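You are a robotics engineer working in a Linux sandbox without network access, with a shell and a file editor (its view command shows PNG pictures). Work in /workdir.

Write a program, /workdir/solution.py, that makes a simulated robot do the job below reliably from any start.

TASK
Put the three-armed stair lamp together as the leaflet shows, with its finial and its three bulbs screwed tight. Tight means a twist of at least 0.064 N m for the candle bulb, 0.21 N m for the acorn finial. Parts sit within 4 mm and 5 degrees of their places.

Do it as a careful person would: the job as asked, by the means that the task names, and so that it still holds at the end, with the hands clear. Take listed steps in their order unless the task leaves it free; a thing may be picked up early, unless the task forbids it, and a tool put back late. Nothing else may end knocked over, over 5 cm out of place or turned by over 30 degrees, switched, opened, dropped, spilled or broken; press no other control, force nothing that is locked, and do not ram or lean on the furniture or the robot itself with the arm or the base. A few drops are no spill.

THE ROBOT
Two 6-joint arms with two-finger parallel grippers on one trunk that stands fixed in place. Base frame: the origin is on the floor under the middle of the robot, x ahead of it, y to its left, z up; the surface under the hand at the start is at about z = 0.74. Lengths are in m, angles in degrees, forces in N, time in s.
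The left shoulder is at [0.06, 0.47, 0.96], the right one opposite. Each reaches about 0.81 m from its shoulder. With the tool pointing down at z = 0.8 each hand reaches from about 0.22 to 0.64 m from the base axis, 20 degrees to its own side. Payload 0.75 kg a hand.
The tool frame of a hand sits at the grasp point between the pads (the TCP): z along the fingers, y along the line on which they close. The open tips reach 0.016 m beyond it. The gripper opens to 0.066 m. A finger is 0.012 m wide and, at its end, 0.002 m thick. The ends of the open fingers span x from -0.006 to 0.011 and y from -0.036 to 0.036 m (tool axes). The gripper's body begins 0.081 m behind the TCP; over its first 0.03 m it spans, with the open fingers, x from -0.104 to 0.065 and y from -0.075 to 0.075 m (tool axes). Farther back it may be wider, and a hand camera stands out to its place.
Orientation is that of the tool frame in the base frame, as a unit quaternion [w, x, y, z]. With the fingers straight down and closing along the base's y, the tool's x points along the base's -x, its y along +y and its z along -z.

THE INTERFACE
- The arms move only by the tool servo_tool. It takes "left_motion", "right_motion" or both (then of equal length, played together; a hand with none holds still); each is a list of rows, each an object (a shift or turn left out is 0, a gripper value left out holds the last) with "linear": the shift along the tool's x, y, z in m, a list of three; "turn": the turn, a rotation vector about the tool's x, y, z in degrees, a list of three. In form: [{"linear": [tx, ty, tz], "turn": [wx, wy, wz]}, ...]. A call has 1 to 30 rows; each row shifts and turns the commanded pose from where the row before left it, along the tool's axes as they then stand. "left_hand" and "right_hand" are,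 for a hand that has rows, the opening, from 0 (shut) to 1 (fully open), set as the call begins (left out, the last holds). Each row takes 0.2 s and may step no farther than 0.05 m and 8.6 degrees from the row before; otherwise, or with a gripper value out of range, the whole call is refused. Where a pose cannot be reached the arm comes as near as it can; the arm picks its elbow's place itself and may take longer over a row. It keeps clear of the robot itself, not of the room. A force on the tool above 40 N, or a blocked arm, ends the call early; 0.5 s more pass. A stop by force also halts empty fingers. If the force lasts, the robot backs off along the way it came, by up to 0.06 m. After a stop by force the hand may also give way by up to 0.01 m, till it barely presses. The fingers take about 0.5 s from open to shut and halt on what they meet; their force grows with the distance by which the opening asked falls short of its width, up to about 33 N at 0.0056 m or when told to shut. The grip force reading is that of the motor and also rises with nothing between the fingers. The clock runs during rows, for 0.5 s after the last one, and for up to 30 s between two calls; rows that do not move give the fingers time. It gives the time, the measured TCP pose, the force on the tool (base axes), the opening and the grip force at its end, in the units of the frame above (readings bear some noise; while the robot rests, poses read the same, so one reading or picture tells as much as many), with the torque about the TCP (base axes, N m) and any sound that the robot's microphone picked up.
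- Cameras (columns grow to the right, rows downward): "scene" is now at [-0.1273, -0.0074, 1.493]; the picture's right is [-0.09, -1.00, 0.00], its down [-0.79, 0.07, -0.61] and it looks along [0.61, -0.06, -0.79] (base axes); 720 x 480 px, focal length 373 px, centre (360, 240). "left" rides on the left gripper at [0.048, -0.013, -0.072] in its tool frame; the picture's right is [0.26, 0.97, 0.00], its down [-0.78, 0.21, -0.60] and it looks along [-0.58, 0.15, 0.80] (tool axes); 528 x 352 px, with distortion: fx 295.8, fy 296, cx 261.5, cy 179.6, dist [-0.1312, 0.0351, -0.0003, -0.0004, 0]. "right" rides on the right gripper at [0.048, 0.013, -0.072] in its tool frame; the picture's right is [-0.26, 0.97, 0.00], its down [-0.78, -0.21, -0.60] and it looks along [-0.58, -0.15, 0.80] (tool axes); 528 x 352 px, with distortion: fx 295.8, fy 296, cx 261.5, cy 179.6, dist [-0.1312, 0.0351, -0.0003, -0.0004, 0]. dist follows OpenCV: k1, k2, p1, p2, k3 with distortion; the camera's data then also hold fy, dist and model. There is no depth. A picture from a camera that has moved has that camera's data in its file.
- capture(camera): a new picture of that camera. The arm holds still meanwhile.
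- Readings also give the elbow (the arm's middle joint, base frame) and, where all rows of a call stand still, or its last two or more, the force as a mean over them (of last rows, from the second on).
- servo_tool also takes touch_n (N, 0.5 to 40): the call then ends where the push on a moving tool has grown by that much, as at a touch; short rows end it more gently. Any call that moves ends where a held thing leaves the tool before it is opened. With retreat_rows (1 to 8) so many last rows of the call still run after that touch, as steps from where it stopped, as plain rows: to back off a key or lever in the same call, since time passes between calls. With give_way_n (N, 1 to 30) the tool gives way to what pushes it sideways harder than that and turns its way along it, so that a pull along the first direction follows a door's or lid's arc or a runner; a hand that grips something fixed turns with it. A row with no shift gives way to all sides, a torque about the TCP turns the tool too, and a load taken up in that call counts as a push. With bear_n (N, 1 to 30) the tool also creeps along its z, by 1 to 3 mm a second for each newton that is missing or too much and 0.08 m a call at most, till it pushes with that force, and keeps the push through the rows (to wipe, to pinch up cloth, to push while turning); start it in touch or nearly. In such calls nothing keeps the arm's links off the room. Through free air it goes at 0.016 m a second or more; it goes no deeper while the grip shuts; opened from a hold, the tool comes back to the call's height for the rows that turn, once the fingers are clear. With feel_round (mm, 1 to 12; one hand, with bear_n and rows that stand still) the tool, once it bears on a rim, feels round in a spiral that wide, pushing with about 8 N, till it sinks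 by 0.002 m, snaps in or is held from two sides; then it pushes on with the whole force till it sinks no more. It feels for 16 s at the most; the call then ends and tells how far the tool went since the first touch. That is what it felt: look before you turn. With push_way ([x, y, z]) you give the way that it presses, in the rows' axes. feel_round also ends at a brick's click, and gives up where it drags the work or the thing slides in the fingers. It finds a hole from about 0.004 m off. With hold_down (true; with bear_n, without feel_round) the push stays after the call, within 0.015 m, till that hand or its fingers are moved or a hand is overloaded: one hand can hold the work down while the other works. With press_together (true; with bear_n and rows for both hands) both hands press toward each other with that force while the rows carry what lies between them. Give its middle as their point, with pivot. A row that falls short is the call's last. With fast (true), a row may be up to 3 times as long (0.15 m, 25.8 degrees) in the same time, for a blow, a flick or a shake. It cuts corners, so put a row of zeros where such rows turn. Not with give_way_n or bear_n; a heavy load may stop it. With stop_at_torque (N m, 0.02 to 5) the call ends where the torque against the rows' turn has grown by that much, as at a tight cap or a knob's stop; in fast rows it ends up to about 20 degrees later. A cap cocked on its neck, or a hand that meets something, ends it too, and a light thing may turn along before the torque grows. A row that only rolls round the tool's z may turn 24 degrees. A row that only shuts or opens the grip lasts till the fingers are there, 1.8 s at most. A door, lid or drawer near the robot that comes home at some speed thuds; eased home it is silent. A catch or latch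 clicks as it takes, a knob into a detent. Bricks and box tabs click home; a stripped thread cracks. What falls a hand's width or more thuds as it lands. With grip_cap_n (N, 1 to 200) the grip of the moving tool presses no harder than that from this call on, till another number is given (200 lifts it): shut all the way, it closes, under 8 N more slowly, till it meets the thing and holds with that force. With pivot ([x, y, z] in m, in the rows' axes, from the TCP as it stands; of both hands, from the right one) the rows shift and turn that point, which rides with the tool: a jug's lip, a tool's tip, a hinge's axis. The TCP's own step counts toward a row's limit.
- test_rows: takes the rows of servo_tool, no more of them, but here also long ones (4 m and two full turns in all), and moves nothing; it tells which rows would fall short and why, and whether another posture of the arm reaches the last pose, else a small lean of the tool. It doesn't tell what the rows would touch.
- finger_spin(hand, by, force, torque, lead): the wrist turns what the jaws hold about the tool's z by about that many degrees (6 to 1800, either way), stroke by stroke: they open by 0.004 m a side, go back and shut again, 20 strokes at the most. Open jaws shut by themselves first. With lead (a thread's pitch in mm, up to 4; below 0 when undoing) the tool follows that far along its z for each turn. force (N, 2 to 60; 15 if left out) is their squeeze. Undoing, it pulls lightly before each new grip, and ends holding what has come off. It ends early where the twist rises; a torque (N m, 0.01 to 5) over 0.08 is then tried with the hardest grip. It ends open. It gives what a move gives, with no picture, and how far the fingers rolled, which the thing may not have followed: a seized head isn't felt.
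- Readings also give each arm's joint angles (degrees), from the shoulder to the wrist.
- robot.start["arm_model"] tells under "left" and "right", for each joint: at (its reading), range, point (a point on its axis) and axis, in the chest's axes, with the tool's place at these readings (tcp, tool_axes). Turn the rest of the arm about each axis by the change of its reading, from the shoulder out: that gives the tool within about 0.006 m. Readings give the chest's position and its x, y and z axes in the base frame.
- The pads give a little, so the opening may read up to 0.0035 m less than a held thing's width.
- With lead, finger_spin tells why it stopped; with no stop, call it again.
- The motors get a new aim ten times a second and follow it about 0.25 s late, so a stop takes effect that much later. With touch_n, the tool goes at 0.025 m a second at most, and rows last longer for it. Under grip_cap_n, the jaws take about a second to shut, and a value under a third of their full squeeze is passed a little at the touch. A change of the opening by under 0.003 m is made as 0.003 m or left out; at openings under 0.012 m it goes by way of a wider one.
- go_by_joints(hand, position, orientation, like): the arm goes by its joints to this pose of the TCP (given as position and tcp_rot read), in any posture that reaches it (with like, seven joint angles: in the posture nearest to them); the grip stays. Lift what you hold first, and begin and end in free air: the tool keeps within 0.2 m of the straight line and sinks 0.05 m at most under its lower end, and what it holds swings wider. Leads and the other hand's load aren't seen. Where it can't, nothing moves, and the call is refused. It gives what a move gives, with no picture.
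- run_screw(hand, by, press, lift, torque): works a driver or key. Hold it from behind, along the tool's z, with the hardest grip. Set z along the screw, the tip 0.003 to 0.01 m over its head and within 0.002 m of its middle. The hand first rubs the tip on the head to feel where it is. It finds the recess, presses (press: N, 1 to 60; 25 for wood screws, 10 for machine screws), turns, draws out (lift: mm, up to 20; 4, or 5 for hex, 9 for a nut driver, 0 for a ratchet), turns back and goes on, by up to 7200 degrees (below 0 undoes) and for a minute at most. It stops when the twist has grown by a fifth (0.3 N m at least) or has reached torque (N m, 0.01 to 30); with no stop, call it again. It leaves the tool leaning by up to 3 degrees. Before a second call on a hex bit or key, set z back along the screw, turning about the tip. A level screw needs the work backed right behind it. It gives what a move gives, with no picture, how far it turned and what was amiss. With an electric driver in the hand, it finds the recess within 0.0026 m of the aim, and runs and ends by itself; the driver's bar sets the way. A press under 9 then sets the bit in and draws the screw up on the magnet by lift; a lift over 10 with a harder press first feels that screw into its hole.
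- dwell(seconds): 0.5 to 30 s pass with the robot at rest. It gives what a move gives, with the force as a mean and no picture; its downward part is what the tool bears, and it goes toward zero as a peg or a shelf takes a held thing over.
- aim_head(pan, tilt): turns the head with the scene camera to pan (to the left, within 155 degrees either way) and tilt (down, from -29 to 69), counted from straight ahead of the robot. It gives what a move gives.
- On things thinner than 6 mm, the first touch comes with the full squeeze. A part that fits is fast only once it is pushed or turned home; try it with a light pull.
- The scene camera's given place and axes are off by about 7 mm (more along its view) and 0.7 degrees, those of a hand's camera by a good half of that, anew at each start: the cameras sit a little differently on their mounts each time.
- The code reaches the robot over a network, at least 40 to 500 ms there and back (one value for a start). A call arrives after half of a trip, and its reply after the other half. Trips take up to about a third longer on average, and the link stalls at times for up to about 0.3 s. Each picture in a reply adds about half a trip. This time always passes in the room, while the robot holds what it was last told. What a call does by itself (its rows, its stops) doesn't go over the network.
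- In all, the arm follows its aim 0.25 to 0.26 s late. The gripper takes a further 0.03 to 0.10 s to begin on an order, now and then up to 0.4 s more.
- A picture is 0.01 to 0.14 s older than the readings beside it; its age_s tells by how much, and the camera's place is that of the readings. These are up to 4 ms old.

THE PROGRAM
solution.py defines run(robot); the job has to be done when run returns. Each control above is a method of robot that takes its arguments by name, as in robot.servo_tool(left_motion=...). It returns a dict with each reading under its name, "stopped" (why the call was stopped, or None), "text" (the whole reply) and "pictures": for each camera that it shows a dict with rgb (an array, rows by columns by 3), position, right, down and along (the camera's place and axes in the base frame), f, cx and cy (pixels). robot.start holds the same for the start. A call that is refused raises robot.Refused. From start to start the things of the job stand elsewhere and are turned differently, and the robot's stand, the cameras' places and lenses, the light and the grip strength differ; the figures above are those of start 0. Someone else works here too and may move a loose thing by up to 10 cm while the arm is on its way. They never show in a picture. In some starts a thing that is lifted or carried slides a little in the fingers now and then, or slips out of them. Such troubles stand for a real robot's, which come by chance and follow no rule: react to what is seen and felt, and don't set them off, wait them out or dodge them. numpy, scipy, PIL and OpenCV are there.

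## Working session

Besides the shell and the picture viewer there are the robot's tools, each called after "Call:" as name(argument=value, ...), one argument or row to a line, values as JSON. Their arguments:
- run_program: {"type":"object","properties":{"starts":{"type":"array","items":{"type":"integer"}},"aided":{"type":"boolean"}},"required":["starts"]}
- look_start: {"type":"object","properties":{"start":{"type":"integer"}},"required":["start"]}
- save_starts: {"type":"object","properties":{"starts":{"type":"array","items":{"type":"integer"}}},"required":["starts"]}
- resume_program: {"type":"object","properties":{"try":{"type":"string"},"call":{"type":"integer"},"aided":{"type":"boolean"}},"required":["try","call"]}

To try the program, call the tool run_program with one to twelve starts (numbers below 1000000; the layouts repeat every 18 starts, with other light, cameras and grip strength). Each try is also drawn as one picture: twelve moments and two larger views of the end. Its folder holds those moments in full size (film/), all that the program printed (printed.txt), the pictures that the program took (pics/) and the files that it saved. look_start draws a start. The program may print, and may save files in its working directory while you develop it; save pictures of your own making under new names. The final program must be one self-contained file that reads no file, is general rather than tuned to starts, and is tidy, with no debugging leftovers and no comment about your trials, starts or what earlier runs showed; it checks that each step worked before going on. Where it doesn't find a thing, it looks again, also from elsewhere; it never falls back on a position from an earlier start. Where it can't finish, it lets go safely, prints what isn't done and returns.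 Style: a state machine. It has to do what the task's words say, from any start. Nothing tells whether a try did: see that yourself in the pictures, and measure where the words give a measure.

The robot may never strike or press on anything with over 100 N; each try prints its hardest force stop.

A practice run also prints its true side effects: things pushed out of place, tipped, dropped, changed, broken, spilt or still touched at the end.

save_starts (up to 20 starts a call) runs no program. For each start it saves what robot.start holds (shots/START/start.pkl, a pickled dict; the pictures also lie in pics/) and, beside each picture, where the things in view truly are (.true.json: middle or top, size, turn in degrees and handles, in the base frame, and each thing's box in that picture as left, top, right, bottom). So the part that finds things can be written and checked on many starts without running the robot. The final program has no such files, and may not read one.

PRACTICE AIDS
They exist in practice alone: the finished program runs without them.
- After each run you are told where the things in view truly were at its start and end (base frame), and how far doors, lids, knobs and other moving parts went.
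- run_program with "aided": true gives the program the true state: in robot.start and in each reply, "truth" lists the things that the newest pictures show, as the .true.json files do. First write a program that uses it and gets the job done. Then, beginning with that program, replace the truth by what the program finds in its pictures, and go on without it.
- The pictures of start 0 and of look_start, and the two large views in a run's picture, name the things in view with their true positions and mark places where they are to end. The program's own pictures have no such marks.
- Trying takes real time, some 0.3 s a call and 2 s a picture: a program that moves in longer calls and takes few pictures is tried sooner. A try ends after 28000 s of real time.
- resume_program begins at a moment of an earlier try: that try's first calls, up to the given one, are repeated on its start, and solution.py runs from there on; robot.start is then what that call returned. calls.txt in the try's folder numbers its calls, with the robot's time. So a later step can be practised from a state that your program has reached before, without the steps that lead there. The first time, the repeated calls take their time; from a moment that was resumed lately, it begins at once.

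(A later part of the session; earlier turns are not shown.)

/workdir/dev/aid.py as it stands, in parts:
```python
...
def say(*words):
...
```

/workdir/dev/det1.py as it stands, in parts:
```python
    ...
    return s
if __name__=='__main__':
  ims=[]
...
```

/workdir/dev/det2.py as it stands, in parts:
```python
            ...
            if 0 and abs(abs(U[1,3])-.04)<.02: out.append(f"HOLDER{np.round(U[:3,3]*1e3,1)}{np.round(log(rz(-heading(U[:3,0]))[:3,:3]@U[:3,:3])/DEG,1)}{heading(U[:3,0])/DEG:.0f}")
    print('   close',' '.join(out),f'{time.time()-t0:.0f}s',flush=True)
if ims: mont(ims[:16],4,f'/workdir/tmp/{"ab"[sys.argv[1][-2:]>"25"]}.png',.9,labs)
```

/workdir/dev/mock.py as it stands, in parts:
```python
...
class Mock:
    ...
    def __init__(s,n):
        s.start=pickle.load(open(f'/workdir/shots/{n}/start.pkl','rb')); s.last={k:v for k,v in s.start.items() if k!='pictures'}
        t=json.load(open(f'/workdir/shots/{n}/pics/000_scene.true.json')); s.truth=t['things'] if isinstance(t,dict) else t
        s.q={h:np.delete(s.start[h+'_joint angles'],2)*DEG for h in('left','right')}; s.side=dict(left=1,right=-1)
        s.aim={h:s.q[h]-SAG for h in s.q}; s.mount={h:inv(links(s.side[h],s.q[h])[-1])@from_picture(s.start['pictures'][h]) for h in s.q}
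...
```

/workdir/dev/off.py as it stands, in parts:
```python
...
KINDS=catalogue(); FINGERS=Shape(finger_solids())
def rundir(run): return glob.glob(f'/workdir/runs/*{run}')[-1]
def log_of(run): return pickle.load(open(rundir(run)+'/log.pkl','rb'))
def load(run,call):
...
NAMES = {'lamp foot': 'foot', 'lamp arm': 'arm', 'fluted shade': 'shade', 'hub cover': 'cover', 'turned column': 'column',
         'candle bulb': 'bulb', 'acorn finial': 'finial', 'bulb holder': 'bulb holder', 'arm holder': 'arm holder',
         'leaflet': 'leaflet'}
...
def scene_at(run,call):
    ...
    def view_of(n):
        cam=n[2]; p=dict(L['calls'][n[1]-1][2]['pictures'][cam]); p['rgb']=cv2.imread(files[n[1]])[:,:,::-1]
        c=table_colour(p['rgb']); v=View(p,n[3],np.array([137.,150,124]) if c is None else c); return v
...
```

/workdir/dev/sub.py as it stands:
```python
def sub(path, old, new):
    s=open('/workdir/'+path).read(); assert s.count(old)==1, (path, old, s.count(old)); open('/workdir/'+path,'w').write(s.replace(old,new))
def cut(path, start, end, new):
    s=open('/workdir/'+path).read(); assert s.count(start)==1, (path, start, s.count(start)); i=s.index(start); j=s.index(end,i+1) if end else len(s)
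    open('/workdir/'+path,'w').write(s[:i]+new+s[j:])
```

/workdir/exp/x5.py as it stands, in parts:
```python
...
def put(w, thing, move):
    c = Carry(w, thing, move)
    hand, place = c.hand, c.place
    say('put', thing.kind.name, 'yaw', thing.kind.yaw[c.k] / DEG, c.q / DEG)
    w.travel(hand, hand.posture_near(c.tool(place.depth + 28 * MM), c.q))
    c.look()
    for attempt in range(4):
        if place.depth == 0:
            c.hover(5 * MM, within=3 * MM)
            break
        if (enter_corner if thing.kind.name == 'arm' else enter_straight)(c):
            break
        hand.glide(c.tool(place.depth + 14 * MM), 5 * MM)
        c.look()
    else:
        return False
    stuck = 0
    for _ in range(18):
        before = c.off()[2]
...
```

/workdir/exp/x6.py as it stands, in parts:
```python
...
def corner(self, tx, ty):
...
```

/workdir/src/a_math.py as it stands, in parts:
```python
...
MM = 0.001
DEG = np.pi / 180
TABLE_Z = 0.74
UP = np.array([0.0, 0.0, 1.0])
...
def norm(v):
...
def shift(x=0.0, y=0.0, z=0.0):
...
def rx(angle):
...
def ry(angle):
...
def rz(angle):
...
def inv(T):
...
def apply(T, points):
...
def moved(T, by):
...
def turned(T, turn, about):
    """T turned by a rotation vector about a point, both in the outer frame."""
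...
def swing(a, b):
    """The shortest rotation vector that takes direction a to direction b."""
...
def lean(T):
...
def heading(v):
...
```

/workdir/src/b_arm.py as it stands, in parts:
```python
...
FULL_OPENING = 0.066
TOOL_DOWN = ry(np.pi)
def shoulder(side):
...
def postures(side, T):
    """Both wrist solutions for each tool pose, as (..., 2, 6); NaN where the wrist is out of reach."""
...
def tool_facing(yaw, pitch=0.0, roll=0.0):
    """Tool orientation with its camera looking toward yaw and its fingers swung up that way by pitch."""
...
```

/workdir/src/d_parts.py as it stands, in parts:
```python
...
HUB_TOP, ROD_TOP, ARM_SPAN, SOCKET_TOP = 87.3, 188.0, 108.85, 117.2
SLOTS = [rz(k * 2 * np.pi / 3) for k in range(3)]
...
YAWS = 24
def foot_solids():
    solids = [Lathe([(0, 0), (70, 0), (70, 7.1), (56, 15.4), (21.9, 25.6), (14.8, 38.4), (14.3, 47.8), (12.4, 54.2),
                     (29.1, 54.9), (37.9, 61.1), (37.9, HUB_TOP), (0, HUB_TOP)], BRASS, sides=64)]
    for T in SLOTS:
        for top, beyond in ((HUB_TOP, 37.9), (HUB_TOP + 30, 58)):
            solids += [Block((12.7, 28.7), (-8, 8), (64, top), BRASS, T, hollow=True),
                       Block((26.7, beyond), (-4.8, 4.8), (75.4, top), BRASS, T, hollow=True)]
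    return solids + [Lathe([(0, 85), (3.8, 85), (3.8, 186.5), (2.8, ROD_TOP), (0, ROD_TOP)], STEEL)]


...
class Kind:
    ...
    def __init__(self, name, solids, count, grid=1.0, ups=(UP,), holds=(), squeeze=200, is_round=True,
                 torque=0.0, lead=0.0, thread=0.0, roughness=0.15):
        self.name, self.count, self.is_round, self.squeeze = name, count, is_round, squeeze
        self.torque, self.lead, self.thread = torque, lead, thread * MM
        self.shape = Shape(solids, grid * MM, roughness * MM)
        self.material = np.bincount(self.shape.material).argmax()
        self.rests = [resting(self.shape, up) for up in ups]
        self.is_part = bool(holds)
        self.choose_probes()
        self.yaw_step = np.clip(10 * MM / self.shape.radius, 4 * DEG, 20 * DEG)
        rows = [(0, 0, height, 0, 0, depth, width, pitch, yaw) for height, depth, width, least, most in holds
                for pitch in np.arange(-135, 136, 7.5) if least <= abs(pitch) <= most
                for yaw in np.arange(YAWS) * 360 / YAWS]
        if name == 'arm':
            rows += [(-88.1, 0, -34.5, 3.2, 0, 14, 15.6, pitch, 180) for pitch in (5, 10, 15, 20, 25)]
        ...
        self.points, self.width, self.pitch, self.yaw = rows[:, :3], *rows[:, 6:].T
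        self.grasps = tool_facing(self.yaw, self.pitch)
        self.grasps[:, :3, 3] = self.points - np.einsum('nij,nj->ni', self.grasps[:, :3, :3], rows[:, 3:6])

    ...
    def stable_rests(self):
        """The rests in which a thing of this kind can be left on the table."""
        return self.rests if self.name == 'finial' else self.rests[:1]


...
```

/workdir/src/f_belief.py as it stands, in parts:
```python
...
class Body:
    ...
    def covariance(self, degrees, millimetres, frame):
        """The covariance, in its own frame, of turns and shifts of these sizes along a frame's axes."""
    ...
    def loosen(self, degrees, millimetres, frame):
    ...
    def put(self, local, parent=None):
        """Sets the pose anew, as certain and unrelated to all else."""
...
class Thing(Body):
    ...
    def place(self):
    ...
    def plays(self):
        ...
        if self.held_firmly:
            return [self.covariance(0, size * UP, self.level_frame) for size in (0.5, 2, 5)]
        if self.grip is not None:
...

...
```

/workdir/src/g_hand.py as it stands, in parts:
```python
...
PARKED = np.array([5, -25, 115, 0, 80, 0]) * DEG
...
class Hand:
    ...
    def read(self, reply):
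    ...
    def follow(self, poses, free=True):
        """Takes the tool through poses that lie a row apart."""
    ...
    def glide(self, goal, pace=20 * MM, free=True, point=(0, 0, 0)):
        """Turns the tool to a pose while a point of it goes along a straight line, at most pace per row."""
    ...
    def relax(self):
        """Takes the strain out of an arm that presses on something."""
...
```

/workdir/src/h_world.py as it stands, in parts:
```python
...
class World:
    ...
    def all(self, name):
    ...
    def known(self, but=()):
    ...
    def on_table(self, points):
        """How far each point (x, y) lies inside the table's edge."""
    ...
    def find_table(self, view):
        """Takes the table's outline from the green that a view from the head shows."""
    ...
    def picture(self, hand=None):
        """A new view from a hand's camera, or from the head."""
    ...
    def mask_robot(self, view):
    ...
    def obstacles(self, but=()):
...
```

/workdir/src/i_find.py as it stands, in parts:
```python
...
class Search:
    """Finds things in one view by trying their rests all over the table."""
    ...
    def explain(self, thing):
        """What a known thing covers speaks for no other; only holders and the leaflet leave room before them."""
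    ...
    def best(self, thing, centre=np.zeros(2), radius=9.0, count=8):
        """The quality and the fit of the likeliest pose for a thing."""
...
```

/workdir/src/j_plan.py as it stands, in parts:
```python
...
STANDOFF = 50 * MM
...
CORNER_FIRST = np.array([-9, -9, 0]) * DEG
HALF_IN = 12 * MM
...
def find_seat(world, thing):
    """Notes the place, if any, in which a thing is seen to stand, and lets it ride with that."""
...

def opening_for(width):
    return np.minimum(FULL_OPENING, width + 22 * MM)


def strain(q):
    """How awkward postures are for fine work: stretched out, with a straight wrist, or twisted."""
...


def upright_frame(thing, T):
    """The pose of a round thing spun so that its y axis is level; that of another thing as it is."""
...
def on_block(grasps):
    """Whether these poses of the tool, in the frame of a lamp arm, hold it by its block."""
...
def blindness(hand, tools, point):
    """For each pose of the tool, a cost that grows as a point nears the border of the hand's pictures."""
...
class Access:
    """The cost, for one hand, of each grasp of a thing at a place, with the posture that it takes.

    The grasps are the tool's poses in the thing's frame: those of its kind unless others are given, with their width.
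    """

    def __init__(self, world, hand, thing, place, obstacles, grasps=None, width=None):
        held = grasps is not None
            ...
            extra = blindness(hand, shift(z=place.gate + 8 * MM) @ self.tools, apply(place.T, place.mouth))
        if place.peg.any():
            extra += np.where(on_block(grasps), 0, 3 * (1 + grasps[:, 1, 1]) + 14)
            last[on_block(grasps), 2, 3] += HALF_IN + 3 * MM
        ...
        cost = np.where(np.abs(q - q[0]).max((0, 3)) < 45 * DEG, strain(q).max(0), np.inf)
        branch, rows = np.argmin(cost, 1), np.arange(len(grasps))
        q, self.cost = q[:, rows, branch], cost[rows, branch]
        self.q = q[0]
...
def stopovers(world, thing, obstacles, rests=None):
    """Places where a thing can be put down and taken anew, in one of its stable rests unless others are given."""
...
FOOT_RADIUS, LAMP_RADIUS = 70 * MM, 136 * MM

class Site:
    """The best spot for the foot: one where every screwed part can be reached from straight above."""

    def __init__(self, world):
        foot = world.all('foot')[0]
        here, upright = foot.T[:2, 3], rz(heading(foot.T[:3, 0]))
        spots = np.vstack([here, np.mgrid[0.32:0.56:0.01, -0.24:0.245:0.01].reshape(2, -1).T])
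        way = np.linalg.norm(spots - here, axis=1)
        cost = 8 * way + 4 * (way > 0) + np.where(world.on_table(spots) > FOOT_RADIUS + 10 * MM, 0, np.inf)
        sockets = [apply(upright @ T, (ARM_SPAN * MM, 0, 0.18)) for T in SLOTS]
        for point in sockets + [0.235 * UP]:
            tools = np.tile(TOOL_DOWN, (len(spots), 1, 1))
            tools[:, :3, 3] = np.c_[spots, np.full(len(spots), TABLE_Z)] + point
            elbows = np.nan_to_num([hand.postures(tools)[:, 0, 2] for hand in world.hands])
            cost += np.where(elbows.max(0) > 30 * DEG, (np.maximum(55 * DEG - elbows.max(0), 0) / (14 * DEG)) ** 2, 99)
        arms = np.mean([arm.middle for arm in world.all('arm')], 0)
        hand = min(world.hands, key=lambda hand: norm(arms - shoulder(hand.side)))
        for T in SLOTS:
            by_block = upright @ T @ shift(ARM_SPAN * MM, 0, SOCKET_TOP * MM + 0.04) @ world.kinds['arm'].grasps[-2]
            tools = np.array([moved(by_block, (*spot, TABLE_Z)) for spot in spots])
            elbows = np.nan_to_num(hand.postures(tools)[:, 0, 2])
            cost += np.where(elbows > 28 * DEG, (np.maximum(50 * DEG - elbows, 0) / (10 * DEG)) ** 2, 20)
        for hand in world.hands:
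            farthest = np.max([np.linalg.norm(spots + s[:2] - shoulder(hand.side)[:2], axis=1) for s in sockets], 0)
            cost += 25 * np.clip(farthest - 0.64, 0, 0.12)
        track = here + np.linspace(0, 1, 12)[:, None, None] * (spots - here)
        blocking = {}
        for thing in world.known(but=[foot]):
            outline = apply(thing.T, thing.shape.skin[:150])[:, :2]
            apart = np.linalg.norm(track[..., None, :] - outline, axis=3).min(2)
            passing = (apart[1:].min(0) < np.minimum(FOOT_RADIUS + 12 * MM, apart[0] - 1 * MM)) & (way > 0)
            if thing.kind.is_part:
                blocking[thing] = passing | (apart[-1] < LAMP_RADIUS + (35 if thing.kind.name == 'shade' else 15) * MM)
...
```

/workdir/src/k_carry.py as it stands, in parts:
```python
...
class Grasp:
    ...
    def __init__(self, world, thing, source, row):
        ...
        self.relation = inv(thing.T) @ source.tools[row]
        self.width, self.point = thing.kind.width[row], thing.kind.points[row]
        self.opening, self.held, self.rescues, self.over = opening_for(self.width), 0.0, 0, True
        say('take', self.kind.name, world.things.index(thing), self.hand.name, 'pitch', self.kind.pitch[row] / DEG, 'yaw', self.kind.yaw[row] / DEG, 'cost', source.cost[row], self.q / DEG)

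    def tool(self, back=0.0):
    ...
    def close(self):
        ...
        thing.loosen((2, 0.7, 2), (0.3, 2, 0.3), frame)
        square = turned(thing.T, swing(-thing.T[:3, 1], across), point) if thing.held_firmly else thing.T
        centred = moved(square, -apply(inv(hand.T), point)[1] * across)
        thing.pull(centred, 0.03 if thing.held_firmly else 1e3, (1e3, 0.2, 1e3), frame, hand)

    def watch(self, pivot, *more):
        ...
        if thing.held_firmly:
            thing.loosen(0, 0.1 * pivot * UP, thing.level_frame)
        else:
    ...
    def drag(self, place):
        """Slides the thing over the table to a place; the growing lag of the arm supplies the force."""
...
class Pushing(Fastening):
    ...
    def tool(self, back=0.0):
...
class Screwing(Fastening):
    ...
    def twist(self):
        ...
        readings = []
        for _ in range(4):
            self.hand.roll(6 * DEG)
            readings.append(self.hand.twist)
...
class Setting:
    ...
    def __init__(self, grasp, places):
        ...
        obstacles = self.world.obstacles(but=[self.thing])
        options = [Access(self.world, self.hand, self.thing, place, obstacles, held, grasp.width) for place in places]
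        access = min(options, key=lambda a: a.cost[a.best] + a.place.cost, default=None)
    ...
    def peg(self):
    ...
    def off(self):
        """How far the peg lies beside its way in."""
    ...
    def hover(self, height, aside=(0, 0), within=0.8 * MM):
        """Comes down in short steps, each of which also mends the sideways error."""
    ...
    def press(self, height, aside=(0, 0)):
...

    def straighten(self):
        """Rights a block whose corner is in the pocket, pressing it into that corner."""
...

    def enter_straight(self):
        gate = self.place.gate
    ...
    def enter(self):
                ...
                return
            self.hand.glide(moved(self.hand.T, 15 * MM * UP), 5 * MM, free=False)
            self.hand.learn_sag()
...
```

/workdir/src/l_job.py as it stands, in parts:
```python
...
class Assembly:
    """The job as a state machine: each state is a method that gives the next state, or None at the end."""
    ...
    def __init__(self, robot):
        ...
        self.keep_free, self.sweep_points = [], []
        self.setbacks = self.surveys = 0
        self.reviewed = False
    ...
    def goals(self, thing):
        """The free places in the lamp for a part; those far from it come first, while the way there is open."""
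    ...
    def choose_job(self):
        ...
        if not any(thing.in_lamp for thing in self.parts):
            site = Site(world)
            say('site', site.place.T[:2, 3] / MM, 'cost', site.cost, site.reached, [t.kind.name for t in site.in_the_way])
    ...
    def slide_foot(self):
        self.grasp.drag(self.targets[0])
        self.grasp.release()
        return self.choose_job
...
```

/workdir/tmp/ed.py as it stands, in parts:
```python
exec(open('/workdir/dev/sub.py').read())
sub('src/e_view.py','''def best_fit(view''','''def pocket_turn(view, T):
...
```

```bash
cd /workdir && python3 - <<'E'
exec(open('dev/sub.py').read())
cut('src/d_parts.py',"        rows = [(0, 0, height, 0, 0, depth, width, pitch, yaw)","        self.grasps = tool_facing(self.yaw","""        rows = [(0, 0, height, 0, 0, depth, width, 11, pitch, yaw) for height, depth, width, least, most in holds
                for pitch in np.arange(-135, 136, 7.5) if least <= abs(pitch) <= most
                for yaw in np.arange(YAWS) * 360 / YAWS]
        if name == 'arm':
            rows += [(-88.1, 0, -34.5, 3.2, 0, 14, 15.6, leeway, pitch, 180 * (pitch > 0))
                     for leeway in (11, 5) for pitch in (5, 10, 15, 20, 25, -25, -30, -35)]
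        rows = np.reshape(rows, (-1, 10)) * np.r_[[MM] * 8, DEG, DEG]
        self.points, self.width, self.leeway, self.pitch, self.yaw = rows[:, :3], *rows[:, 6:].T
        self.opening = np.minimum(self.width + 2 * self.leeway, FULL_OPENING)
""")
sub('src/d_parts.py',"""        return self.rests if self.name == 'finial' else self.rests[:1]""","""        return self.rests[{'finial': slice(2), 'arm': slice(1, 3)}.get(self.name, slice(1))]""")
cut('src/j_plan.py',"def opening_for(width):","def strain(q):","")
cut('src/j_plan.py',"    The grasps are the tool's poses in the thing's frame","        if place.peg.any():\n            tipped",'''    The grasps are the tool's poses in the thing's frame: those of its kind, or others with the row of the kind's
    grasp from which they stem.
    """

    def __init__(self, world, hand, thing, place, obstacles, grasps=None, row=None):
        kind, held = thing.kind, grasps is not None
        grasps = grasps if held else kind.grasps
        rows = np.full(len(grasps), row) if held else np.arange(len(grasps))
        self.hand, self.place, self.frame = hand, place, upright_frame(thing, place.T)
        self.tools, width, wide = self.frame @ grasps, kind.width[rows], kind.opening[rows]
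        last, extra = self.tools.copy(), np.where(kind.leeway[rows] < 8 * MM, 1.5, 0)
        if place.gate:
            extra += blindness(hand, shift(z=place.gate + 8 * MM) @ self.tools, apply(place.T, place.mouth))
        if place.peg.any():
            extra += np.where(on_block(grasps), 0, np.inf)
            last[:, 2, 3] += HALF_IN + 3 * MM
        stages = [(last, wide), (shift(z=place.clear_height) @ self.tools, width), (last @ shift(z=-STANDOFF), wide)]
''')
sub('src/j_plan.py',"""        branch, rows = np.argmin(cost, 1), np.arange(len(grasps))
        q, self.cost = q[:, rows, branch], cost[rows, branch]""","""        branch, each = np.argmin(cost, 1), np.arange(len(grasps))
        q, self.cost = q[:, each, branch], cost[each, branch]""")
cut('src/j_plan.py',"        for T in SLOTS:\n            by_block","        for hand in world.hands:\n            farthest","""        grasps = world.kinds['arm'].grasps[on_block(world.kinds['arm'].grasps)][[3, 5]]
        for T in SLOTS:
            by_block = upright @ T @ shift(ARM_SPAN * MM, 0, SOCKET_TOP * MM + 0.03) @ grasps
            q = hand.postures(shift(spots[:, :1], spots[:, 1:], TABLE_Z) @ by_block)
            cost += np.minimum(strain(q).min((1, 2)), 20)
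""")
sub('src/k_carry.py',"""        self.width, self.point = thing.kind.width[row], thing.kind.points[row]
        self.opening, self.held, self.rescues, self.over = opening_for(self.width), 0.0, 0, True""","""        self.row, self.width, self.point = row, thing.kind.width[row], thing.kind.points[row]
        self.opening, self.held, self.rescues, self.over = thing.kind.opening[row], 0.0, 0, True""")
sub('src/k_carry.py',"""        square = turned(thing.T, swing(-thing.T[:3, 1], across), point) if thing.held_firmly else thing.T
""","""        flats = thing.T[:3, 1] * np.sign(thing.T[:3, 1] @ across)
        square = turned(thing.T, swing(flats, across), point) if thing.held_firmly else thing.T
""")
sub('src/k_carry.py',"thing.loosen(0, 0.1 * pivot * UP, thing.level_frame)","thing.loosen(0, 0.1 * pivot * UP, thing.T)")
sub('src/f_belief.py',"[self.covariance(0, size * UP, self.level_frame) for size in (0.5, 2, 5)]","[self.covariance(0, size * UP, self.T) for size in (0.5, 2, 5)]")
sub('src/k_carry.py',"obstacles, held, grasp.width) for","obstacles, held, grasp.row) for")
cut('src/k_carry.py',"    def straighten(self):","    def enter_straight(self):",'''    def straighten(self, dither):
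        """Rights a block whose corner is in the pocket, pressing it into that corner and turning it to and fro."""
        heights = (self.height - 2 * MM, self.place.depth - 6 * MM, self.place.depth - 10 * MM)
        first, poses = self.tilt, []
        for k in range(1, 19):
            self.tilt = max(1 - k / 12, 0) * first + dither * np.sin(k * np.pi / 3) * (k > 6) * UP
            aside = np.interp(k, (0, 12, 18), (3, 2, 0)) * MM
            poses.append(self.tool(np.interp(k, (0, 6, 18), heights), (-aside, aside)))
        self.hand.follow(poses, False)
        self.say('straightened')

    def enter_corner_first(self, attempt):
        """A square block finds its pocket tilted: one corner dips in and is drawn into the pocket's corner."""
        depth, inside = self.place.depth, np.array([3, -3]) * MM
        self.tilt = CORNER_FIRST * (1, 0.8)[attempt % 2]
        self.hover(depth + 3 * MM, inside, 1.5 * MM)
        self.press(depth - 4 * MM, inside)
        self.press(depth - 5 * MM, -0.8 * inside)
        self.straighten(min(attempt, 1.5) * DEG)
        return self.height < depth - 4 * MM

''')
cut('src/k_carry.py',"        for _ in range(4):\n            if self.enter_corner_first()","            self.hand.glide(moved(self.hand.T, 15","""        for attempt in range(4):
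            if self.enter_corner_first(attempt) if self.place.peg.any() else self.enter_straight():
                return
            self.hand.relax()
""")
E
grep -n "def shift" -A12 src/a_math.py; grep -n opening_for src/*.py
```

```text
54:def shift(x=0.0, y=0.0, z=0.0):
55-    return pose(None, (x, y, z))
56-
57-
58-def spin(axis, angle):
59-    """Pose (or stack of poses) turned about the axis 0, 1 or 2."""
60-    c, s = np.cos(angle), np.sin(angle)
61-    T = np.zeros(np.shape(angle) + (4, 4)) + np.eye(4)
62-    i, j = (axis + 1) % 3, (axis + 2) % 3
63-    T[..., i, i], T[..., i, j], T[..., j, i], T[..., j, j] = c, -s, s, c
64-    return T
65-
66-
```

```bash
cd /workdir && sed -n 1,56p src/a_math.py; sed -n 66,163p src/a_math.py | grep -A3 "^def " | grep -v '^--' | head -90
```

```text
import cv2
import numpy as np
from scipy import ndimage
from scipy.spatial import ConvexHull
from scipy.spatial.transform import Rotation

cv2.setNumThreads(1)

MM = 0.001
DEG = np.pi / 180
TABLE_Z = 0.74
UP = np.array([0.0, 0.0, 1.0])


class Trouble(Exception):
    """A step did not go as planned."""


class Refusal(Trouble):
    """The robot would not do as asked; nothing has moved."""


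# ---------------------------------------------------------------- poses

def unit(v):
    v = np.asarray(v, float)
    return v / np.maximum(np.linalg.norm(v, axis=-1, keepdims=True), 1e-12)


def norm(v):
    return float(np.linalg.norm(v))


def wrap(angle):
    return (angle + np.pi) % (2 * np.pi) - np.pi


def exp(turn):
    return Rotation.from_rotvec(turn).as_matrix()


def log(R):
    return Rotation.from_matrix(R).as_rotvec()


def pose(R=None, p=(0, 0, 0)):
    T = np.eye(4)
    if R is not None:
        T[:3, :3] = R
    T[:3, 3] = p
    return T


def shift(x=0.0, y=0.0, z=0.0):
    return pose(None, (x, y, z))

def rx(angle):
    return spin(0, angle)


def ry(angle):
    return spin(1, angle)


def rz(angle):
    return spin(2, angle)


def inv(T):
    out = np.zeros_like(T)
    out[..., :3, :3] = np.swapaxes(T[..., :3, :3], -1, -2)
    out[..., :3, 3] = -np.einsum('...ij,...j->...i', out[..., :3, :3], T[..., :3, 3])
def apply(T, points):
    points = np.asarray(points, float)
    if T.ndim == 2:
        return points @ T[:3, :3].T + T[:3, 3]
def moved(T, by):
    return pose(T[:3, :3], T[:3, 3] + by)


def turned(T, turn, about):
    """T turned by a rotation vector about a point, both in the outer frame."""
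    R = exp(turn)
    return pose(R, about - R @ about) @ T
def swing(a, b):
    """The shortest rotation vector that takes direction a to direction b."""
    axis = np.cross(unit(a), unit(b))
    angle = np.arctan2(norm(axis), unit(a) @ unit(b))
def along(direction, origin=(0, 0, 0)):
    """A pose whose z axis has this direction."""
    return pose(exp(swing(UP, direction)), origin)

def twist(x):
    """Pose of a small step: three turns, then three shifts."""
    return pose(exp(x[:3]), x[3:6])

def untwist(T):
    return np.r_[log(T[:3, :3]), T[:3, 3]]


def adjoint(T):
    """Takes a small step in the frame T to the same step in the outer frame."""
    A = np.zeros((6, 6))
    A[:3, :3] = A[3:, 3:] = T[:3, :3]
def blend(A, B, part):
    turn = log(B[:3, :3] @ A[:3, :3].T)
    return pose(exp(turn * part) @ A[:3, :3], A[:3, 3] + part * (B[:3, 3] - A[:3, 3]))

def gap(A, B):
    """Distance and angle between two poses."""
    return norm(A[:3, 3] - B[:3, 3]), norm(log(A[:3, :3].T @ B[:3, :3]))

def lean(T):
    return float(np.arccos(np.clip(T[2, 2], -1, 1)))


def heading(v):
    return float(np.arctan2(v[1], v[0]))


def nearest_rotation(M):
    u, _, vt = np.linalg.svd(M)
    return u @ vt

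def from_reading(position, quaternion):
    return pose(Rotation.from_quat(np.roll(quaternion, -1)).as_matrix(), position)


def from_picture(picture):
    return pose(nearest_rotation(np.array([picture[k] for k in ('right', 'down', 'along')]).T), picture['position'])
```

```bash
cd /workdir && python3 - <<'E'
exec(open('dev/sub.py').read())
cut('src/j_plan.py',"class Site:","        track = here",'''class Site:
    """The best spot for the foot: one from which the blocks and all screwed parts are in easy reach.

    The more reluctance, the more it takes to have the foot moved.
    """

    def __init__(self, world, reluctance):
        foot = world.all('foot')[0]
        here, upright = foot.T[:2, 3], rz(heading(foot.T[:3, 0]))
        grid = np.mgrid[0.32:0.56:0.01, -0.24:0.245:0.01].reshape(2, -1).T
        grid = grid[(world.on_table(grid) > FOOT_RADIUS + 10 * MM) & (np.linalg.norm(grid - here, axis=1) > 15 * MM)]
        spots = np.vstack([here, grid])
        way = np.linalg.norm(spots - here, axis=1)
        cost = 8 * way + reluctance * (way > 0)

        def postures_at(hand, tools):
            return hand.postures(np.array([shift(*spot, TABLE_Z) for spot in spots])[:, None] @ tools)

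        sockets = [apply(upright @ T, (ARM_SPAN * MM, 0, 0.18)) for T in SLOTS]
        above = np.array([moved(TOOL_DOWN, point) for point in sockets + [0.235 * UP]])
        elbows = np.nan_to_num([postures_at(hand, above)[..., 0, 2] for hand in world.hands]).max(0)
        cost += np.where(elbows > 30 * DEG, (np.maximum(55 * DEG - elbows, 0) / (14 * DEG)) ** 2, 99).sum(1)
        arms = np.mean([arm.middle for arm in world.all('arm')], 0)
        hand = min(world.hands, key=lambda hand: norm(arms - shoulder(hand.side)))
        grasps = world.kinds['arm'].grasps[on_block(world.kinds['arm'].grasps)][[3, 5]]
        for T in SLOTS:
            by_block = upright @ T @ shift(ARM_SPAN * MM, 0, SOCKET_TOP * MM + 0.04) @ grasps
            cost += np.minimum(strain(postures_at(hand, by_block)), 20).sum(1).min(1) / 2
        for hand in world.hands:
            farthest = np.max([np.linalg.norm(spots + s[:2] - shoulder(hand.side)[:2], axis=1) for s in sockets], 0)
            cost += 25 * np.clip(farthest - 0.64, 0, 0.12)
''')
sub('src/j_plan.py',"cost += np.minimum(strain(postures_at(hand, by_block)), 20).sum(1).min(1) / 2","cost += np.minimum(strain(postures_at(hand, by_block)).min(2), 20).mean(1)")
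sub('src/l_job.py',"site = Site(world)","site = Site(world, 4 * 2 ** self.slides)")
sub('src/l_job.py',"self.setbacks = self.surveys = 0","self.setbacks = self.surveys = self.slides = 0")
sub('src/l_job.py',"""        self.grasp.drag(self.targets[0])
""","""        self.slides += 1
        self.grasp.drag(self.targets[0])
""")
E
cat > tmp/c1.py <<'E'
exec(open('/workdir/dev/off.py').read())
import os
for run in ('021_start42','021_start47'):
    c=sorted(int(f.split('_')[-1][:-4]) for f in glob.glob(rundir(run)+'/ckpt_*'))[0] if glob.glob(rundir(run)+'/ckpt_*') else None
    L=log_of(run); n=[n for n in L['notes'] if n[0]=='look' and n[1]<90][-1]
    tr=L['start']['truth']
    for i,name,T,o in n[4]:
        t=min((x for x in tr if NAMES.get(x['name'])==name),key=lambda x:norm(x['centre']-apply(T,KINDS[name].shape.centre)),default=None)
        if t: print(name,'centre in local',(apply(inv(T),t['centre'])/MM).round(0),'x head %.0f z head %.0f lean %.0f'%(heading(T[:3,0])/DEG,heading(T[:3,2])/DEG,lean(T)/DEG),'truth',t['yaw'],t['tilt'])
E
python3 tmp/c1.py
```

```text
leaflet centre in local [ 93.  -2. 133.] x head 0 z head 35 lean 0 truth -89.0 0
arm holder centre in local [ 4. -1. 17.] x head -89 z head 70 lean 0 truth -88.0 0
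bulb holder centre in local [-3. -1. 10.] x head 90 z head -177 lean 0 truth -90.0 0
foot centre in local [-1. -4. 94.] x head -9 z head -158 lean 0 truth -99.0 0
shade centre in local [ 1. -2. 40.] x head -0 z head 27 lean 0 truth 145.0 0
shade centre in local [ 1. -3. 40.] x head -0 z head 52 lean 0 truth -61.0 0
shade centre in local [ 2. -2. 40.] x head -0 z head -4 lean 0 truth -169.0 0
arm centre in local [-30.  -0. -33.] x head -101 z head 167 lean 56 truth -101.0 57
arm centre in local [-34.   5. -31.] x head 168 z head -133 lean 1 truth 168.0 0
arm centre in local [-36.  -4. -31.] x head 1 z head 2 lean 3 truth 2.0 3
cover centre in local [-0. -5. 14.] x head -0 z head -50 lean 0 truth -149.0 0
bulb centre in local [ 0.  2. 33.] x head 170 z head 170 lean 86 truth -10.0 86
bulb centre in local [ 0. -3. 36.] x head 4 z head 4 lean 86 truth 103.0 86
bulb centre in local [ 20. 392.  74.] x head -178 z head 180 lean 86 truth -89.0 86
column centre in local [-1. -5. 30.] x head -0 z head -138 lean 0 truth 160.0 0
finial centre in local [ 0.  8. 15.] x head -38 z head 144 lean 92 truth 144.0 90
leaflet centre in local [ 93.  -1. 132.] x head 1 z head -36 lean 0 truth -90.0 0
arm holder centre in local [ 2. -0. 17.] x head -91 z head 6 lean 0 truth -91.0 0
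bulb holder centre in local [ 1.  2. 10.] x head 90 z head -167 lean 0 truth -90.0 0
foot centre in local [-1.  1. 94.] x head 58 z head -110 lean 0 truth 88.0 0
shade centre in local [-2.  0. 40.] x head 0 z head 107 lean 0 truth 153.0 0
shade centre in local [-1.  1. 40.] x head -0 z head -32 lean 0 truth 3.0 0
shade centre in local [-3.  1. 40.] x head 0 z head -15 lean 0 truth 53.0 0
arm centre in local [-35.  -2. -32.] x head -2 z head -5 lean 3 truth -1.0 3
arm centre in local [-33.   2. -29.] x head -71 z head -163 lean 47 truth -72.0 47
arm centre in local [-35.  -1. -32.] x head -1 z head -6 lean 3 truth -1.0 3
cover centre in local [-1. -0. 14.] x head -0 z head -55 lean 0 truth -93.0 0
bulb centre in local [-0. -2. 37.] x head -131 z head -130 lean 87 truth 132.0 86
bulb centre in local [-0.  0. 34.] x head -3 z head -3 lean 86 truth -102.0 86
bulb centre in local [-0.  0. 33.] x head 1 z head 1 lean 86 truth 138.0 86
column centre in local [-314.   58.   30.] x head -29 z head -150 lean 0 truth -70.0 0
finial centre in local [ 1.  1. 19.] x head -158 z head 28 lean 90 truth 28.0 90
```

```bash
cd /workdir && cat > dev/virt.py <<'E'
# virt.py N...: plans a whole job on a saved start by teleporting things (no simulator)
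exec(open('/workdir/dev/off.py').read())
import json,os
catalogue=lambda: KINDS
_say=say
def say(*a): pass
def world_of(n):
    class R:
        class Refused(Exception): pass
        start=pickle.load(open(f'/workdir/shots/{n}/start.pkl','rb'))
        def capture(s,camera): return dict(pictures={camera:s.start['pictures'][camera]})
    job=Assembly(R()); w=job.world
    v=w.picture(); w.mask_robot(v); w.find_table(v)
    cache=f'/workdir/tmp/lay_{n}.pkl'
    if not os.path.exists(cache):
        tr=json.load(open(f'/workdir/shots/{n}/pics/000_scene.true.json')); tr=tr['things'] if isinstance(tr,dict) else tr
        s=Search(w,v); out=[]
        for t in w.things:
            x=next((x for x in tr if NAMES.get(x['name'])==t.kind.name),None)
            if x is None: out.append(None); continue
            tr.remove(x); c=np.array(x['centre']); k=t.kind.name; yaw=x['yaw']*DEG+(np.pi/2 if k in('foot','leaflet') else 0)
            T=rz(yaw)@(t.kind.rests[0] if k!='arm' else ry(x['tilt']*DEG*(x['tilt']<5)))
            if x['tilt']>20:
                q,fit=s.best(t,c,0.03 if k!='arm' else 0.07)
                if q>0.3 and (k!='arm' or abs(lean(fit.T)/DEG-x['tilt'])<15): T=fit.T if k=='arm' else rz(heading(fit.T[:3,2])-heading(t.kind.rests[0][:3,2]))@t.kind.rests[0]
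                elif k=='arm': T=rz(yaw)@rx(x['tilt']*DEG); print('guess arm')
                else: print('guess',k)
            P=t.shape.point; mid=(P.min(0)+P.max(0))/2
            T=moved(T,c-apply(T,mid))
            if k!='arm': T=moved(T,(TABLE_Z-apply(T,P)[:,2].min())*UP)
            out.append(T); t.put(T); t.known=True; s.explain(t)
        pickle.dump(out,open(cache,'wb'))
    for t,T in zip(w.things,pickle.load(open(cache,'rb'))):
        t.known=t.checked=T is not None
        if t.known: t.put(T)
    for t in job.parts:
        if t.known: find_seat(w,t)
    for h in w.hands: h.q=PARKED.copy()
    job.parts=[t for t in job.parts if t.known]
    w.things=[t for t in w.things if t.known]
    return job
def play(n):
    job=world_of(n); w=job.world; out=[]; t0=time.time()
    for _ in range(45):
        try: st=job.choose_job()
        except Trouble as e:
            out.append(f'\n  !!{e} {(job.thing.middle*1000).round()} z-head {heading(job.thing.T[:3,2])/DEG:.0f}'); t=job.thing; t.checked=True
            g=job.goals(t)
            if not g: break
            t.put(g[0].local,g[0].parent); find_seat(w,t); continue
        t=job.thing
        if st==job.fasten:
            try:
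                if t.kind.torque or t.kind.name=='arm': (Screwing if t.kind.torque else Pushing)(w,t)
            except Trouble as e: out.append(f'!!{e}')
            t.done=True
        elif st==job.take:
            m=job.move; p=m.target.place; k=t.kind
            s=f"{k.name[:3]}{m.hand.name[0]}{k.pitch[m.grasp]/DEG:.0f}{'n'*int(k.leeway[m.grasp]<.008)}:{m.source.cost[m.grasp]:.0f}+{m.cost-m.source.cost[m.grasp]:.0f}"
            if not p.in_lamp: s+=f'>({p.T[0,3]*100:.0f},{p.T[1,3]*100:.0f})'
            out.append(s); t.put(p.local,p.parent); job.slides+=t is job.foot; find_seat(w,t)
        else: break
    print(n,' '.join(out),f'{time.time()-t0:.0f}s',flush=True)
if __name__=='__main__':
    for n in map(int,sys.argv[1:]): play(n)
E
(python3 dev/virt.py 0 1 2 3 4 5 6 7 8 > tmp/v1.txt 2>&1 & python3 dev/virt.py 9 10 11 12 13 14 15 16 17 > tmp/v2.txt 2>&1; wait); cat tmp/v1.txt tmp/v2.txt
```

```text
0 covl0:0+0>(36,32) bulr82:1+1>(50,-13) fool30:0+0>(33,7) arml25:0+1 arml25:1+1 arml20:1+2 covl0:0+0 coll0:0+0 finr52:1+1 bulr-52:2+1 bulr-75:1+2 bulr-98:2+1>(29,-17) bulr-52:2+1 shar-38:0+1 shar-15:0+0 shar-52:1+1 13s
1 covl0:0+0>(62,48) foor30:0+0>(33,5) arml25:0+1 arml25:1+2 arml-25:0+7 covl22:0+0 coll0:0+0 finr45:4+1 bulr-75:1+2 bulr-90:1+1>(39,-5) bulr-45:2+1 bulr-90:1+1>(38,-5) bulr-45:2+1 shar-38:0+1 shar-15:0+0 shar-38:0+1 14s
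guess finial
2 bulr-90:1+1>(40,-31) bulr-98:1+1>(52,-36) arml-30:0+0>(63,49) fool30:0+1>(34,9) arml25:0+1 arml-30n:4+4 arml20n:7+4 covl-15:0+0 coll0:0+0 finr90:0+0>(35,-20) finr52:1+1 bulr-68:1+3 bulr-75:1+4 bulr-75:2+3 shar-38:1+1 shar-22:0+0 shar30:1+0>(50,3) shal-22:1+0 18s
3 covr30:0+1>(54,-20) foor30:0+0>(35,9) arml25:0+1 arml25:1+1 arml20:1+3 covr30:1+0 coll0:0+0 finr52:1+1 bulr-75:1+3 bulr-112:1+1>(50,-6) bull-52:2+1 bulr90:1+1>(57,-18) bulr-52:2+1 shar-38:1+1 shar-15:0+0 shar22:0+0>(51,-1) shal-30:2+0 13s
4 bulr-52:2+1>(44,-22) fool30:0+1>(33,9) arml25:0+1 arml25:0+1 arml25:0+2 covl-15:0+0 coll0:0+0 finr52:3+1 bulr0:0+0 bulr-52:2+1 bulr-68:1+2 shar-30:1+0 shar-38:0+1 shar-52:1+2 6s
5 covr30:0+0>(52,-8) arml-30:0+0>(65,49) fool30:0+1>(34,14) arml25:1+1 arml20:0+2 arml-45:0+0>(47,9) arml20n:6+4 covr38:1+1 coll0:0+0 finl-68:1+2 bulr-45:2+1 bulr-68:1+2 bulr-98:2+1>(34,-14) bull-60:1+2 shar-45:1+2 shar-30:1+1 shar22:0+0>(50,-1) shal-22:1+0 17s
guess arm
6 covl0:0+0>(38,34) finr68:1+1>(30,-16) bulr-90:1+1>(38,-46) foor30:0+0>(34,9) arml25:0+1 arml20:1+2 arml-52:0+0>(46,2) arml20n:5+4 covl-15:0+0 coll0:0+0 finr-75:1+3 bulr-68:1+2 bulr-75:4+3 bulr-52:9+2 shar7:0+0 shar-38:0+1 shar-52:1+3 29s
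7 covl30:1+0>(68,20) arml-22:0+3>(63,5) fool-30:0+1>(39,21) arml25:0+1 arml25:0+1 
  !!there is no way to move the arm [675.  55. 760.] z-head 132 covl30:0+1 coll0:0+0 finr52:3+1>(34,12) finl60:1+2 bull-52:2+1 bulr-60:1+2 bull-68:1+2 shal-45:1+1 shar-45:1+1 shar-52:2+5 12s
8 bulr-90:2+1>(51,-14) fool-30:0+0>(32,11) arml-35:1+2 arml-30:1+2 arml-60:0+0>(44,26) arml20n:7+3 covl0:0+0 coll0:0+0 finr52:1+1 bulr-52:2+1 bulr68:1+10 
  !!there is no way to move the bulb [ 411. -280.  754.] z-head 170 shar7:0+0 shar-45:1+1 shar0:0+0>(30,-9) shal-22:0+0 16s
9 covr0:0+0>(52,-23) fool30:0+1>(33,9) arml25:1+1 arml-35:1+2 arml-25:1+4 covr30:1+0 coll0:0+0 finr52:1+1 bulr-52:2+2 bulr-60:1+2 bulr-68:1+2 shar-7:0+0 shar-38:0+1 shar-52:1+3 5s
10 covl30:1+1>(36,-14) finl68:1+1>(43,-9) fool30:0+1>(38,15) arml25:0+1 arml-35:0+2 arml20:0+2 covl30:1+1 coll-22:1+0 finl-60:1+2 bulr-75:1+3 bulr-60:2+2 bulr-90:2+1>(39,-9) bull-68:1+2 shar-22:0+1 shar7:0+0>(38,-8) shal-22:1+0 shar-52:2+4 11s
guess bulb
11 colr30:0+0>(58,-8) covl0:0+0>(32,43) arml-22:0+0>(62,13) fool-30:0+0>(36,15) arml25:1+1 arml25n:6+3 
  !!there is no way to move the arm [660. 130. 760.] z-head 132 covl-15:0+0 colr45:1+3 finr75:1+3 bulr82:1+1>(34,-2) bull-68:1+2 
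  !!there is no way to move the bulb [484. -20. 754.] z-head 180 
  !!there is no way to move the bulb [ 735. -260.  754.] z-head 132 shal-22:0+0 shar-38:0+1 shar-30:0+1 22s
12 
  !!there is no way to move the bulb [264.  -4. 754.] z-head 112 1s
13 shar7:0+0>(56,-22) covr30:0+0>(68,-28) arml-30:0+0>(65,38) fool30:0+1>(35,11) arml25:0+1 arml25:2+1 arml-45:0+0>(48,11) arml20n:5+4 covr30:0+1 coll0:0+0 finr68:1+2 bull-75:2+2 bulr-60:1+2 bulr-75:1+3 shar-22:1+0 shar-45:1+1 shar-52:1+5 20s
guess bulb
14 covl0:0+0>(32,54) bull-90:1+1>(43,37) arml-68:0+0>(64,38) foor30:0+0>(37,12) arml20:0+2 arml25:1+1 arml-45:0+0>(46,2) arml20n:5+4 covl-15:0+0 coll0:0+0 finr75:1+3 bulr-60:2+2 bull-75:2+2 
  !!there is no way to move the bulb [ 720. -294.  754.] z-head -75 shal-45:2+1 shar-15:0+0 shar-60:3+4 21s
guess bulb
15 covl-7:0+0>(28,37) arml-68:4+1>(32,62) foor30:0+0>(32,11) arml-35:0+2 arml25:1+1 arml-60:0+0>(34,55) arml20n:4+4 covl-15:0+0 coll0:0+0 finr98:1+1>(28,-20) finr45:1+1 bulr-75:1+3 bulr60:1+7 bulr-98:1+1>(43,-5) bull68:3+8 shal-15:0+0 shar-15:0+0 shar-38:0+1 23s
16 colr15:0+0>(36,-22) covl30:1+0>(63,12) finr82:1+0>(42,-12) foor30:0+0>(34,12) arml25:0+1 arml25:0+1 arml-25:0+5 covl30:0+1 colr-38:0+1 finr75:2+3 bulr-52:2+1 bulr-52:2+1 bulr-90:1+1>(35,-2) bull-75:1+2 shal-30:1+0 shar-22:0+0 shar-38:1+1 14s
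17 covr15:0+0>(52,-23) coll0:0+0>(33,36) arml-30:1+0>(63,34) arml-22:0+1>(36,46) foor30:0+0>(34,8) arml-30:0+2 arml20n:4+3 arml-38:0+0>(45,2) arml20n:5+4 covr22:0+0 coll0:0+0 finr-75:1+3 bulr-45:3+1 bulr-68:1+2 bulr75:1+9 shar0:0+0 shar-45:1+2 shar-45:1+1 33s
```

```bash
cd /workdir && cat > tmp/v3.py <<'E'
import sys
__name__='x'; exec(open('/workdir/dev/virt.py').read())
def report(job,t):
    w=job.world; ob=w.obstacles(but=[t])
    print('thing',t.kind.name,(t.middle*1000).round(), 'near',[(o.kind.name,(o.middle*1000).round()[:2].tolist()) for o in w.known(but=[t]) if norm(o.middle-t.middle)<.22 or 'holder' in o.kind.name])
    for name,p in [('here',t.place)]+[('goal',g) for g in job.goals(t)]+[('stop',g) for g in job.stopovers(t) if g.parent]:
        for h in w.hands:
            for o in (ob,[]):
                a=Access(w,h,t,p,o); ok=np.isfinite(a.cost)
                print(name,(p.T[:3,3]*1000).round(),h.name,'obst' if o else 'free',ok.sum(),round(a.cost.min(),1),sorted(set((t.kind.pitch[ok]/DEG).round().astype(int).tolist()))[::2]) if ok.any() or o else None
_pick=Assembly.pick
def pick(self,*a):
    try: return _pick(self,*a)
    except Trouble: report(self,self.thing); raise
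Assembly.pick=pick
for n in map(int,sys.argv[1:]): play(n)
E
(python3 tmp/v3.py 8 12 > tmp/v1.txt 2>&1 & python3 tmp/v3.py 11 > tmp/v2.txt 2>&1; wait); cat tmp/v1.txt tmp/v2.txt | cut -c1-260
```

```text
thing bulb [ 411. -280.  754.] near [('arm holder', [451.0, 432.0]), ('bulb holder', [390.0, -150.0]), ('shade', [301.0, -300.0]), ('shade', [430.0, -363.0]), ('shade', [585.0, -209.0])]
here [ 447. -286.  751.] left obst 0 inf []
here [ 447. -286.  751.] right obst 0 inf []
here [ 447. -286.  751.] right free 25 0.5 [-135, -120, -105, -90, -75, -60, -45, 52, 68, 82, 98, 112, 128]
goal [427.  89. 843.] left obst 199 0.0 [-75, -60, -45, -30, -15, 0, 15, 30, 45, 60, 75]
goal [427.  89. 843.] left free 305 0.0 [-75, -60, -45, -30, -15, 0, 15, 30, 45, 60, 75]
goal [427.  89. 843.] right obst 49 0.7 [-75, -60, -45, -30, 38, 52, 68]
goal [427.  89. 843.] right free 89 0.7 [-75, -60, -45, -30, 38, 52, 68]
stop [390. -80. 746.] left obst 35 0.4 [-30, -15, 22, 38, 52]
stop [390. -80. 746.] left free 82 0.4 [-60, -45, -30, -15, 22, 38, 52, 68]
stop [390. -80. 746.] right obst 236 0.0 [-60, -45, -30, -15, 0, 15, 30, 45, 60]
stop [390. -80. 746.] right free 273 0.0 [-60, -45, -30, -15, 0, 15, 30, 45, 60]
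stop [ 390. -150.  746.] left obst 4 2.3 [38]
stop [ 390. -150.  746.] left free 29 1.2 [-60, -45, 38, 52, 68]
stop [ 390. -150.  746.] right obst 266 0.0 [-60, -45, -30, -15, 0, 15, 30, 45, 60]
stop [ 390. -150.  746.] right free 310 0.0 [-60, -45, -30, -15, 0, 15, 30, 45, 60]
stop [ 390. -220.  746.] left obst 0 inf []
stop [ 390. -220.  746.] right obst 254 0.0 [-60, -45, -30, -15, 0, 15, 30, 45, 60]
stop [ 390. -220.  746.] right free 334 0.0 [-60, -45, -30, -15, 0, 15, 30, 45, 60]
8 bulr-90:2+1>(51,-14) fool-30:0+0>(32,11) arml-35:1+2 arml-30:1+2 arml-60:0+0>(44,26) arml20n:7+3 covl0:0+0 coll0:0+0 finr52:1+1 bulr-52:2+1 bulr68:1+10 
  !!there is no way to move the bulb [ 411. -280.  754.] z-head 170 shar7:0+0 shar-45:1+1 shar0:0+0>(30,-9) shal-22:0+0 16s
thing bulb [264.  -4. 754.] near [('arm holder', [431.0, 369.0]), ('bulb holder', [390.0, -200.0]), ('foot', [413.0, 80.0]), ('shade', [259.0, -119.0])]
here [278. -38. 751.] left obst 0 inf []
here [278. -38. 751.] right obst 0 inf []
here [278. -38. 751.] right free 8 1.3 [-135, -120, 112, 128]
stop [ 390. -130.  746.] left obst 19 0.7 [-52, -38, 30, 45, 60]
stop [ 390. -130.  746.] left free 38 0.7 [-60, -45, -30, 38, 52, 68]
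stop [ 390. -130.  746.] right obst 240 0.0 [-52, -38, -22, -7, 7, 22, 38, 52]
stop [ 390. -130.  746.] right free 303 0.0 [-60, -45, -30, -15, 0, 15, 30, 45, 60]
stop [ 390. -200.  746.] left obst 0 inf []
stop [ 390. -200.  746.] right obst 255 0.0 [-60, -45, -30, -15, 0, 15, 30, 45, 60]
stop [ 390. -200.  746.] right free 329 0.0 [-60, -45, -30, -15, 0, 15, 30, 45, 60]
stop [ 390. -270.  746.] left obst 0 inf []
stop [ 390. -270.  746.] right obst 271 0.0 [-60, -45, -30, -15, 0, 15, 30, 45, 60]
stop [ 390. -270.  746.] right free 345 0.0 [-60, -45, -30, -15, 0, 15, 30, 45, 60]
12 
  !!there is no way to move the bulb [264.  -4. 754.] z-head 112 1s
thing arm [660. 130. 760.] near [('arm holder', [501.0, 318.0]), ('bulb holder', [440.0, -250.0])]
here [617. 126. 779.] left obst 67 0.3 [-45, -30, -15, 0]
here [617. 126. 779.] left free 82 0.3 [-45, -30, -15, 0]
here [617. 126. 779.] right obst 0 inf []
goal [411.  54. 857.] left obst 2 4.1 [-25]
goal [411.  54. 857.] left free 8 0.3 [-25, 10]
goal [411.  54. 857.] right obst 0 inf []
thing bulb [484. -20. 754.] near [('arm holder', [501.0, 318.0]), ('bulb holder', [440.0, -250.0]), ('shade', [358.0, -80.0]), ('shade', [554.0, -215.0]), ('arm', [395.0, 84.0])]
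here [521. -20. 751.] left obst 0 inf []
here [521. -20. 751.] left free 6 1.4 [-52, -38, 45]
here [521. -20. 751.] right obst 0 inf []
here [521. -20. 751.] right free 10 0.9 [-68, -52, -38, 45, 60]
goal [251. 154. 843.] left obst 290 0.0 [-75, -60, -45, -30, -15, 0, 15, 30, 45, 60, 75]
goal [251. 154. 843.] left free 372 0.0 [-75, -60, -45, -30, -15, 0, 15, 30, 45, 60, 75]
goal [251. 154. 843.] right obst 82 0.6 [-75, -60, -45, -30, 22, 38, 52, 68]
goal [251. 154. 843.] right free 97 0.6 [-75, -60, -45, -30, 22, 38, 52, 68]
goal [411.  54. 843.] left obst 178 0.0 [-68, -52, -38, -22, -7, 7, 22, 38, 52, 68]
goal [411.  54. 843.] left free 284 0.0 [-75, -60, -45, -30, -15, 0, 15, 30, 45, 60, 75]
goal [411.  54. 843.] right obst 117 0.5 [-75, -60, -45, -30, -15, 22, 38, 52, 68]
goal [411.  54. 843.] right free 128 0.5 [-75, -60, -45, -30, -15, 22, 38, 52, 68]
stop [ 440. -180.  746.] left obst 0 inf []
stop [ 440. -180.  746.] right obst 235 0.0 [-60, -45, -30, -15, 0, 15, 30, 45, 60]
stop [ 440. -180.  746.] right free 318 0.0 [-60, -45, -30, -15, 0, 15, 30, 45, 60]
stop [ 440. -250.  746.] left obst 0 inf []
stop [ 440. -250.  746.] right obst 291 0.0 [-60, -45, -30, -15, 0, 15, 30, 45, 60]
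stop [ 440. -250.  746.] right free 345 0.0 [-60, -45, -30, -15, 0, 15, 30, 45, 60]
stop [ 440. -320.  746.] left obst 0 inf []
stop [ 440. -320.  746.] right obst 291 0.0 [-60, -45, -30, -15, 0, 15, 30, 45, 60]
stop [ 440. -320.  746.] right free 360 0.0 [-60, -45, -30, -15, 0, 15, 30, 45, 60]
thing bulb [ 735. -260.  754.] near [('arm holder', [501.0, 318.0]), ('bulb holder', [440.0, -250.0]), ('shade', [554.0, -215.0])]
here [ 760. -287.  751.] left obst 0 inf []
here [ 760. -287.  751.] right obst 0 inf []
goal [411.  54. 843.] left obst 177 0.0 [-68, -52, -38, -22, -7, 7, 22, 38, 52, 68]
goal [411.  54. 843.] left free 284 0.0 [-75, -60, -45, -30, -15, 0, 15, 30, 45, 60, 75]
goal [411.  54. 843.] right obst 116 0.5 [-75, -60, -45, -30, -15, 22, 38, 52, 68]
goal [411.  54. 843.] right free 128 0.5 [-75, -60, -45, -30, -15, 22, 38, 52, 68]
stop [ 440. -180.  746.] left obst 0 inf []
stop [ 440. -180.  746.] right obst 235 0.0 [-60, -45, -30, -15, 0, 15, 30, 45, 60]
stop [ 440. -180.  746.] right free 318 0.0 [-60, -45, -30, -15, 0, 15, 30, 45, 60]
stop [ 440. -250.  746.] left obst 0 inf []
stop [ 440. -250.  746.] right obst 291 0.0 [-60, -45, -30, -15, 0, 15, 30, 45, 60]
stop [ 440. -250.  746.] right free 345 0.0 [-60, -45, -30, -15, 0, 15, 30, 45, 60]
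stop [ 440. -320.  746.] left obst 0 inf []
stop [ 440. -320.  746.] right obst 291 0.0 [-60, -45, -30, -15, 0, 15, 30, 45, 60]
stop [ 440. -320.  746.] right free 360 0.0 [-60, -45, -30, -15, 0, 15, 30, 45, 60]
11 colr30:0+0>(58,-8) covl0:0+0>(32,43) arml-22:0+0>(62,13) fool-30:0+0>(36,15) arml25:1+1 arml25n:6+3 
  !!there is no way to move the arm [660. 130. 760.] z-head 132 covl-15:0+0 colr45:1+3 finr75:1+3 bulr82:1+1>(34,-2) bull-68:1+2 
  !!there is no way to move the bulb [484. -20. 754.] z-head 180 
  !!there is no way to move the bulb [ 735. -260.  754.] z-head 132 shal-22:0+0 shar-38:0+1 shar-30:0+1 24s
```

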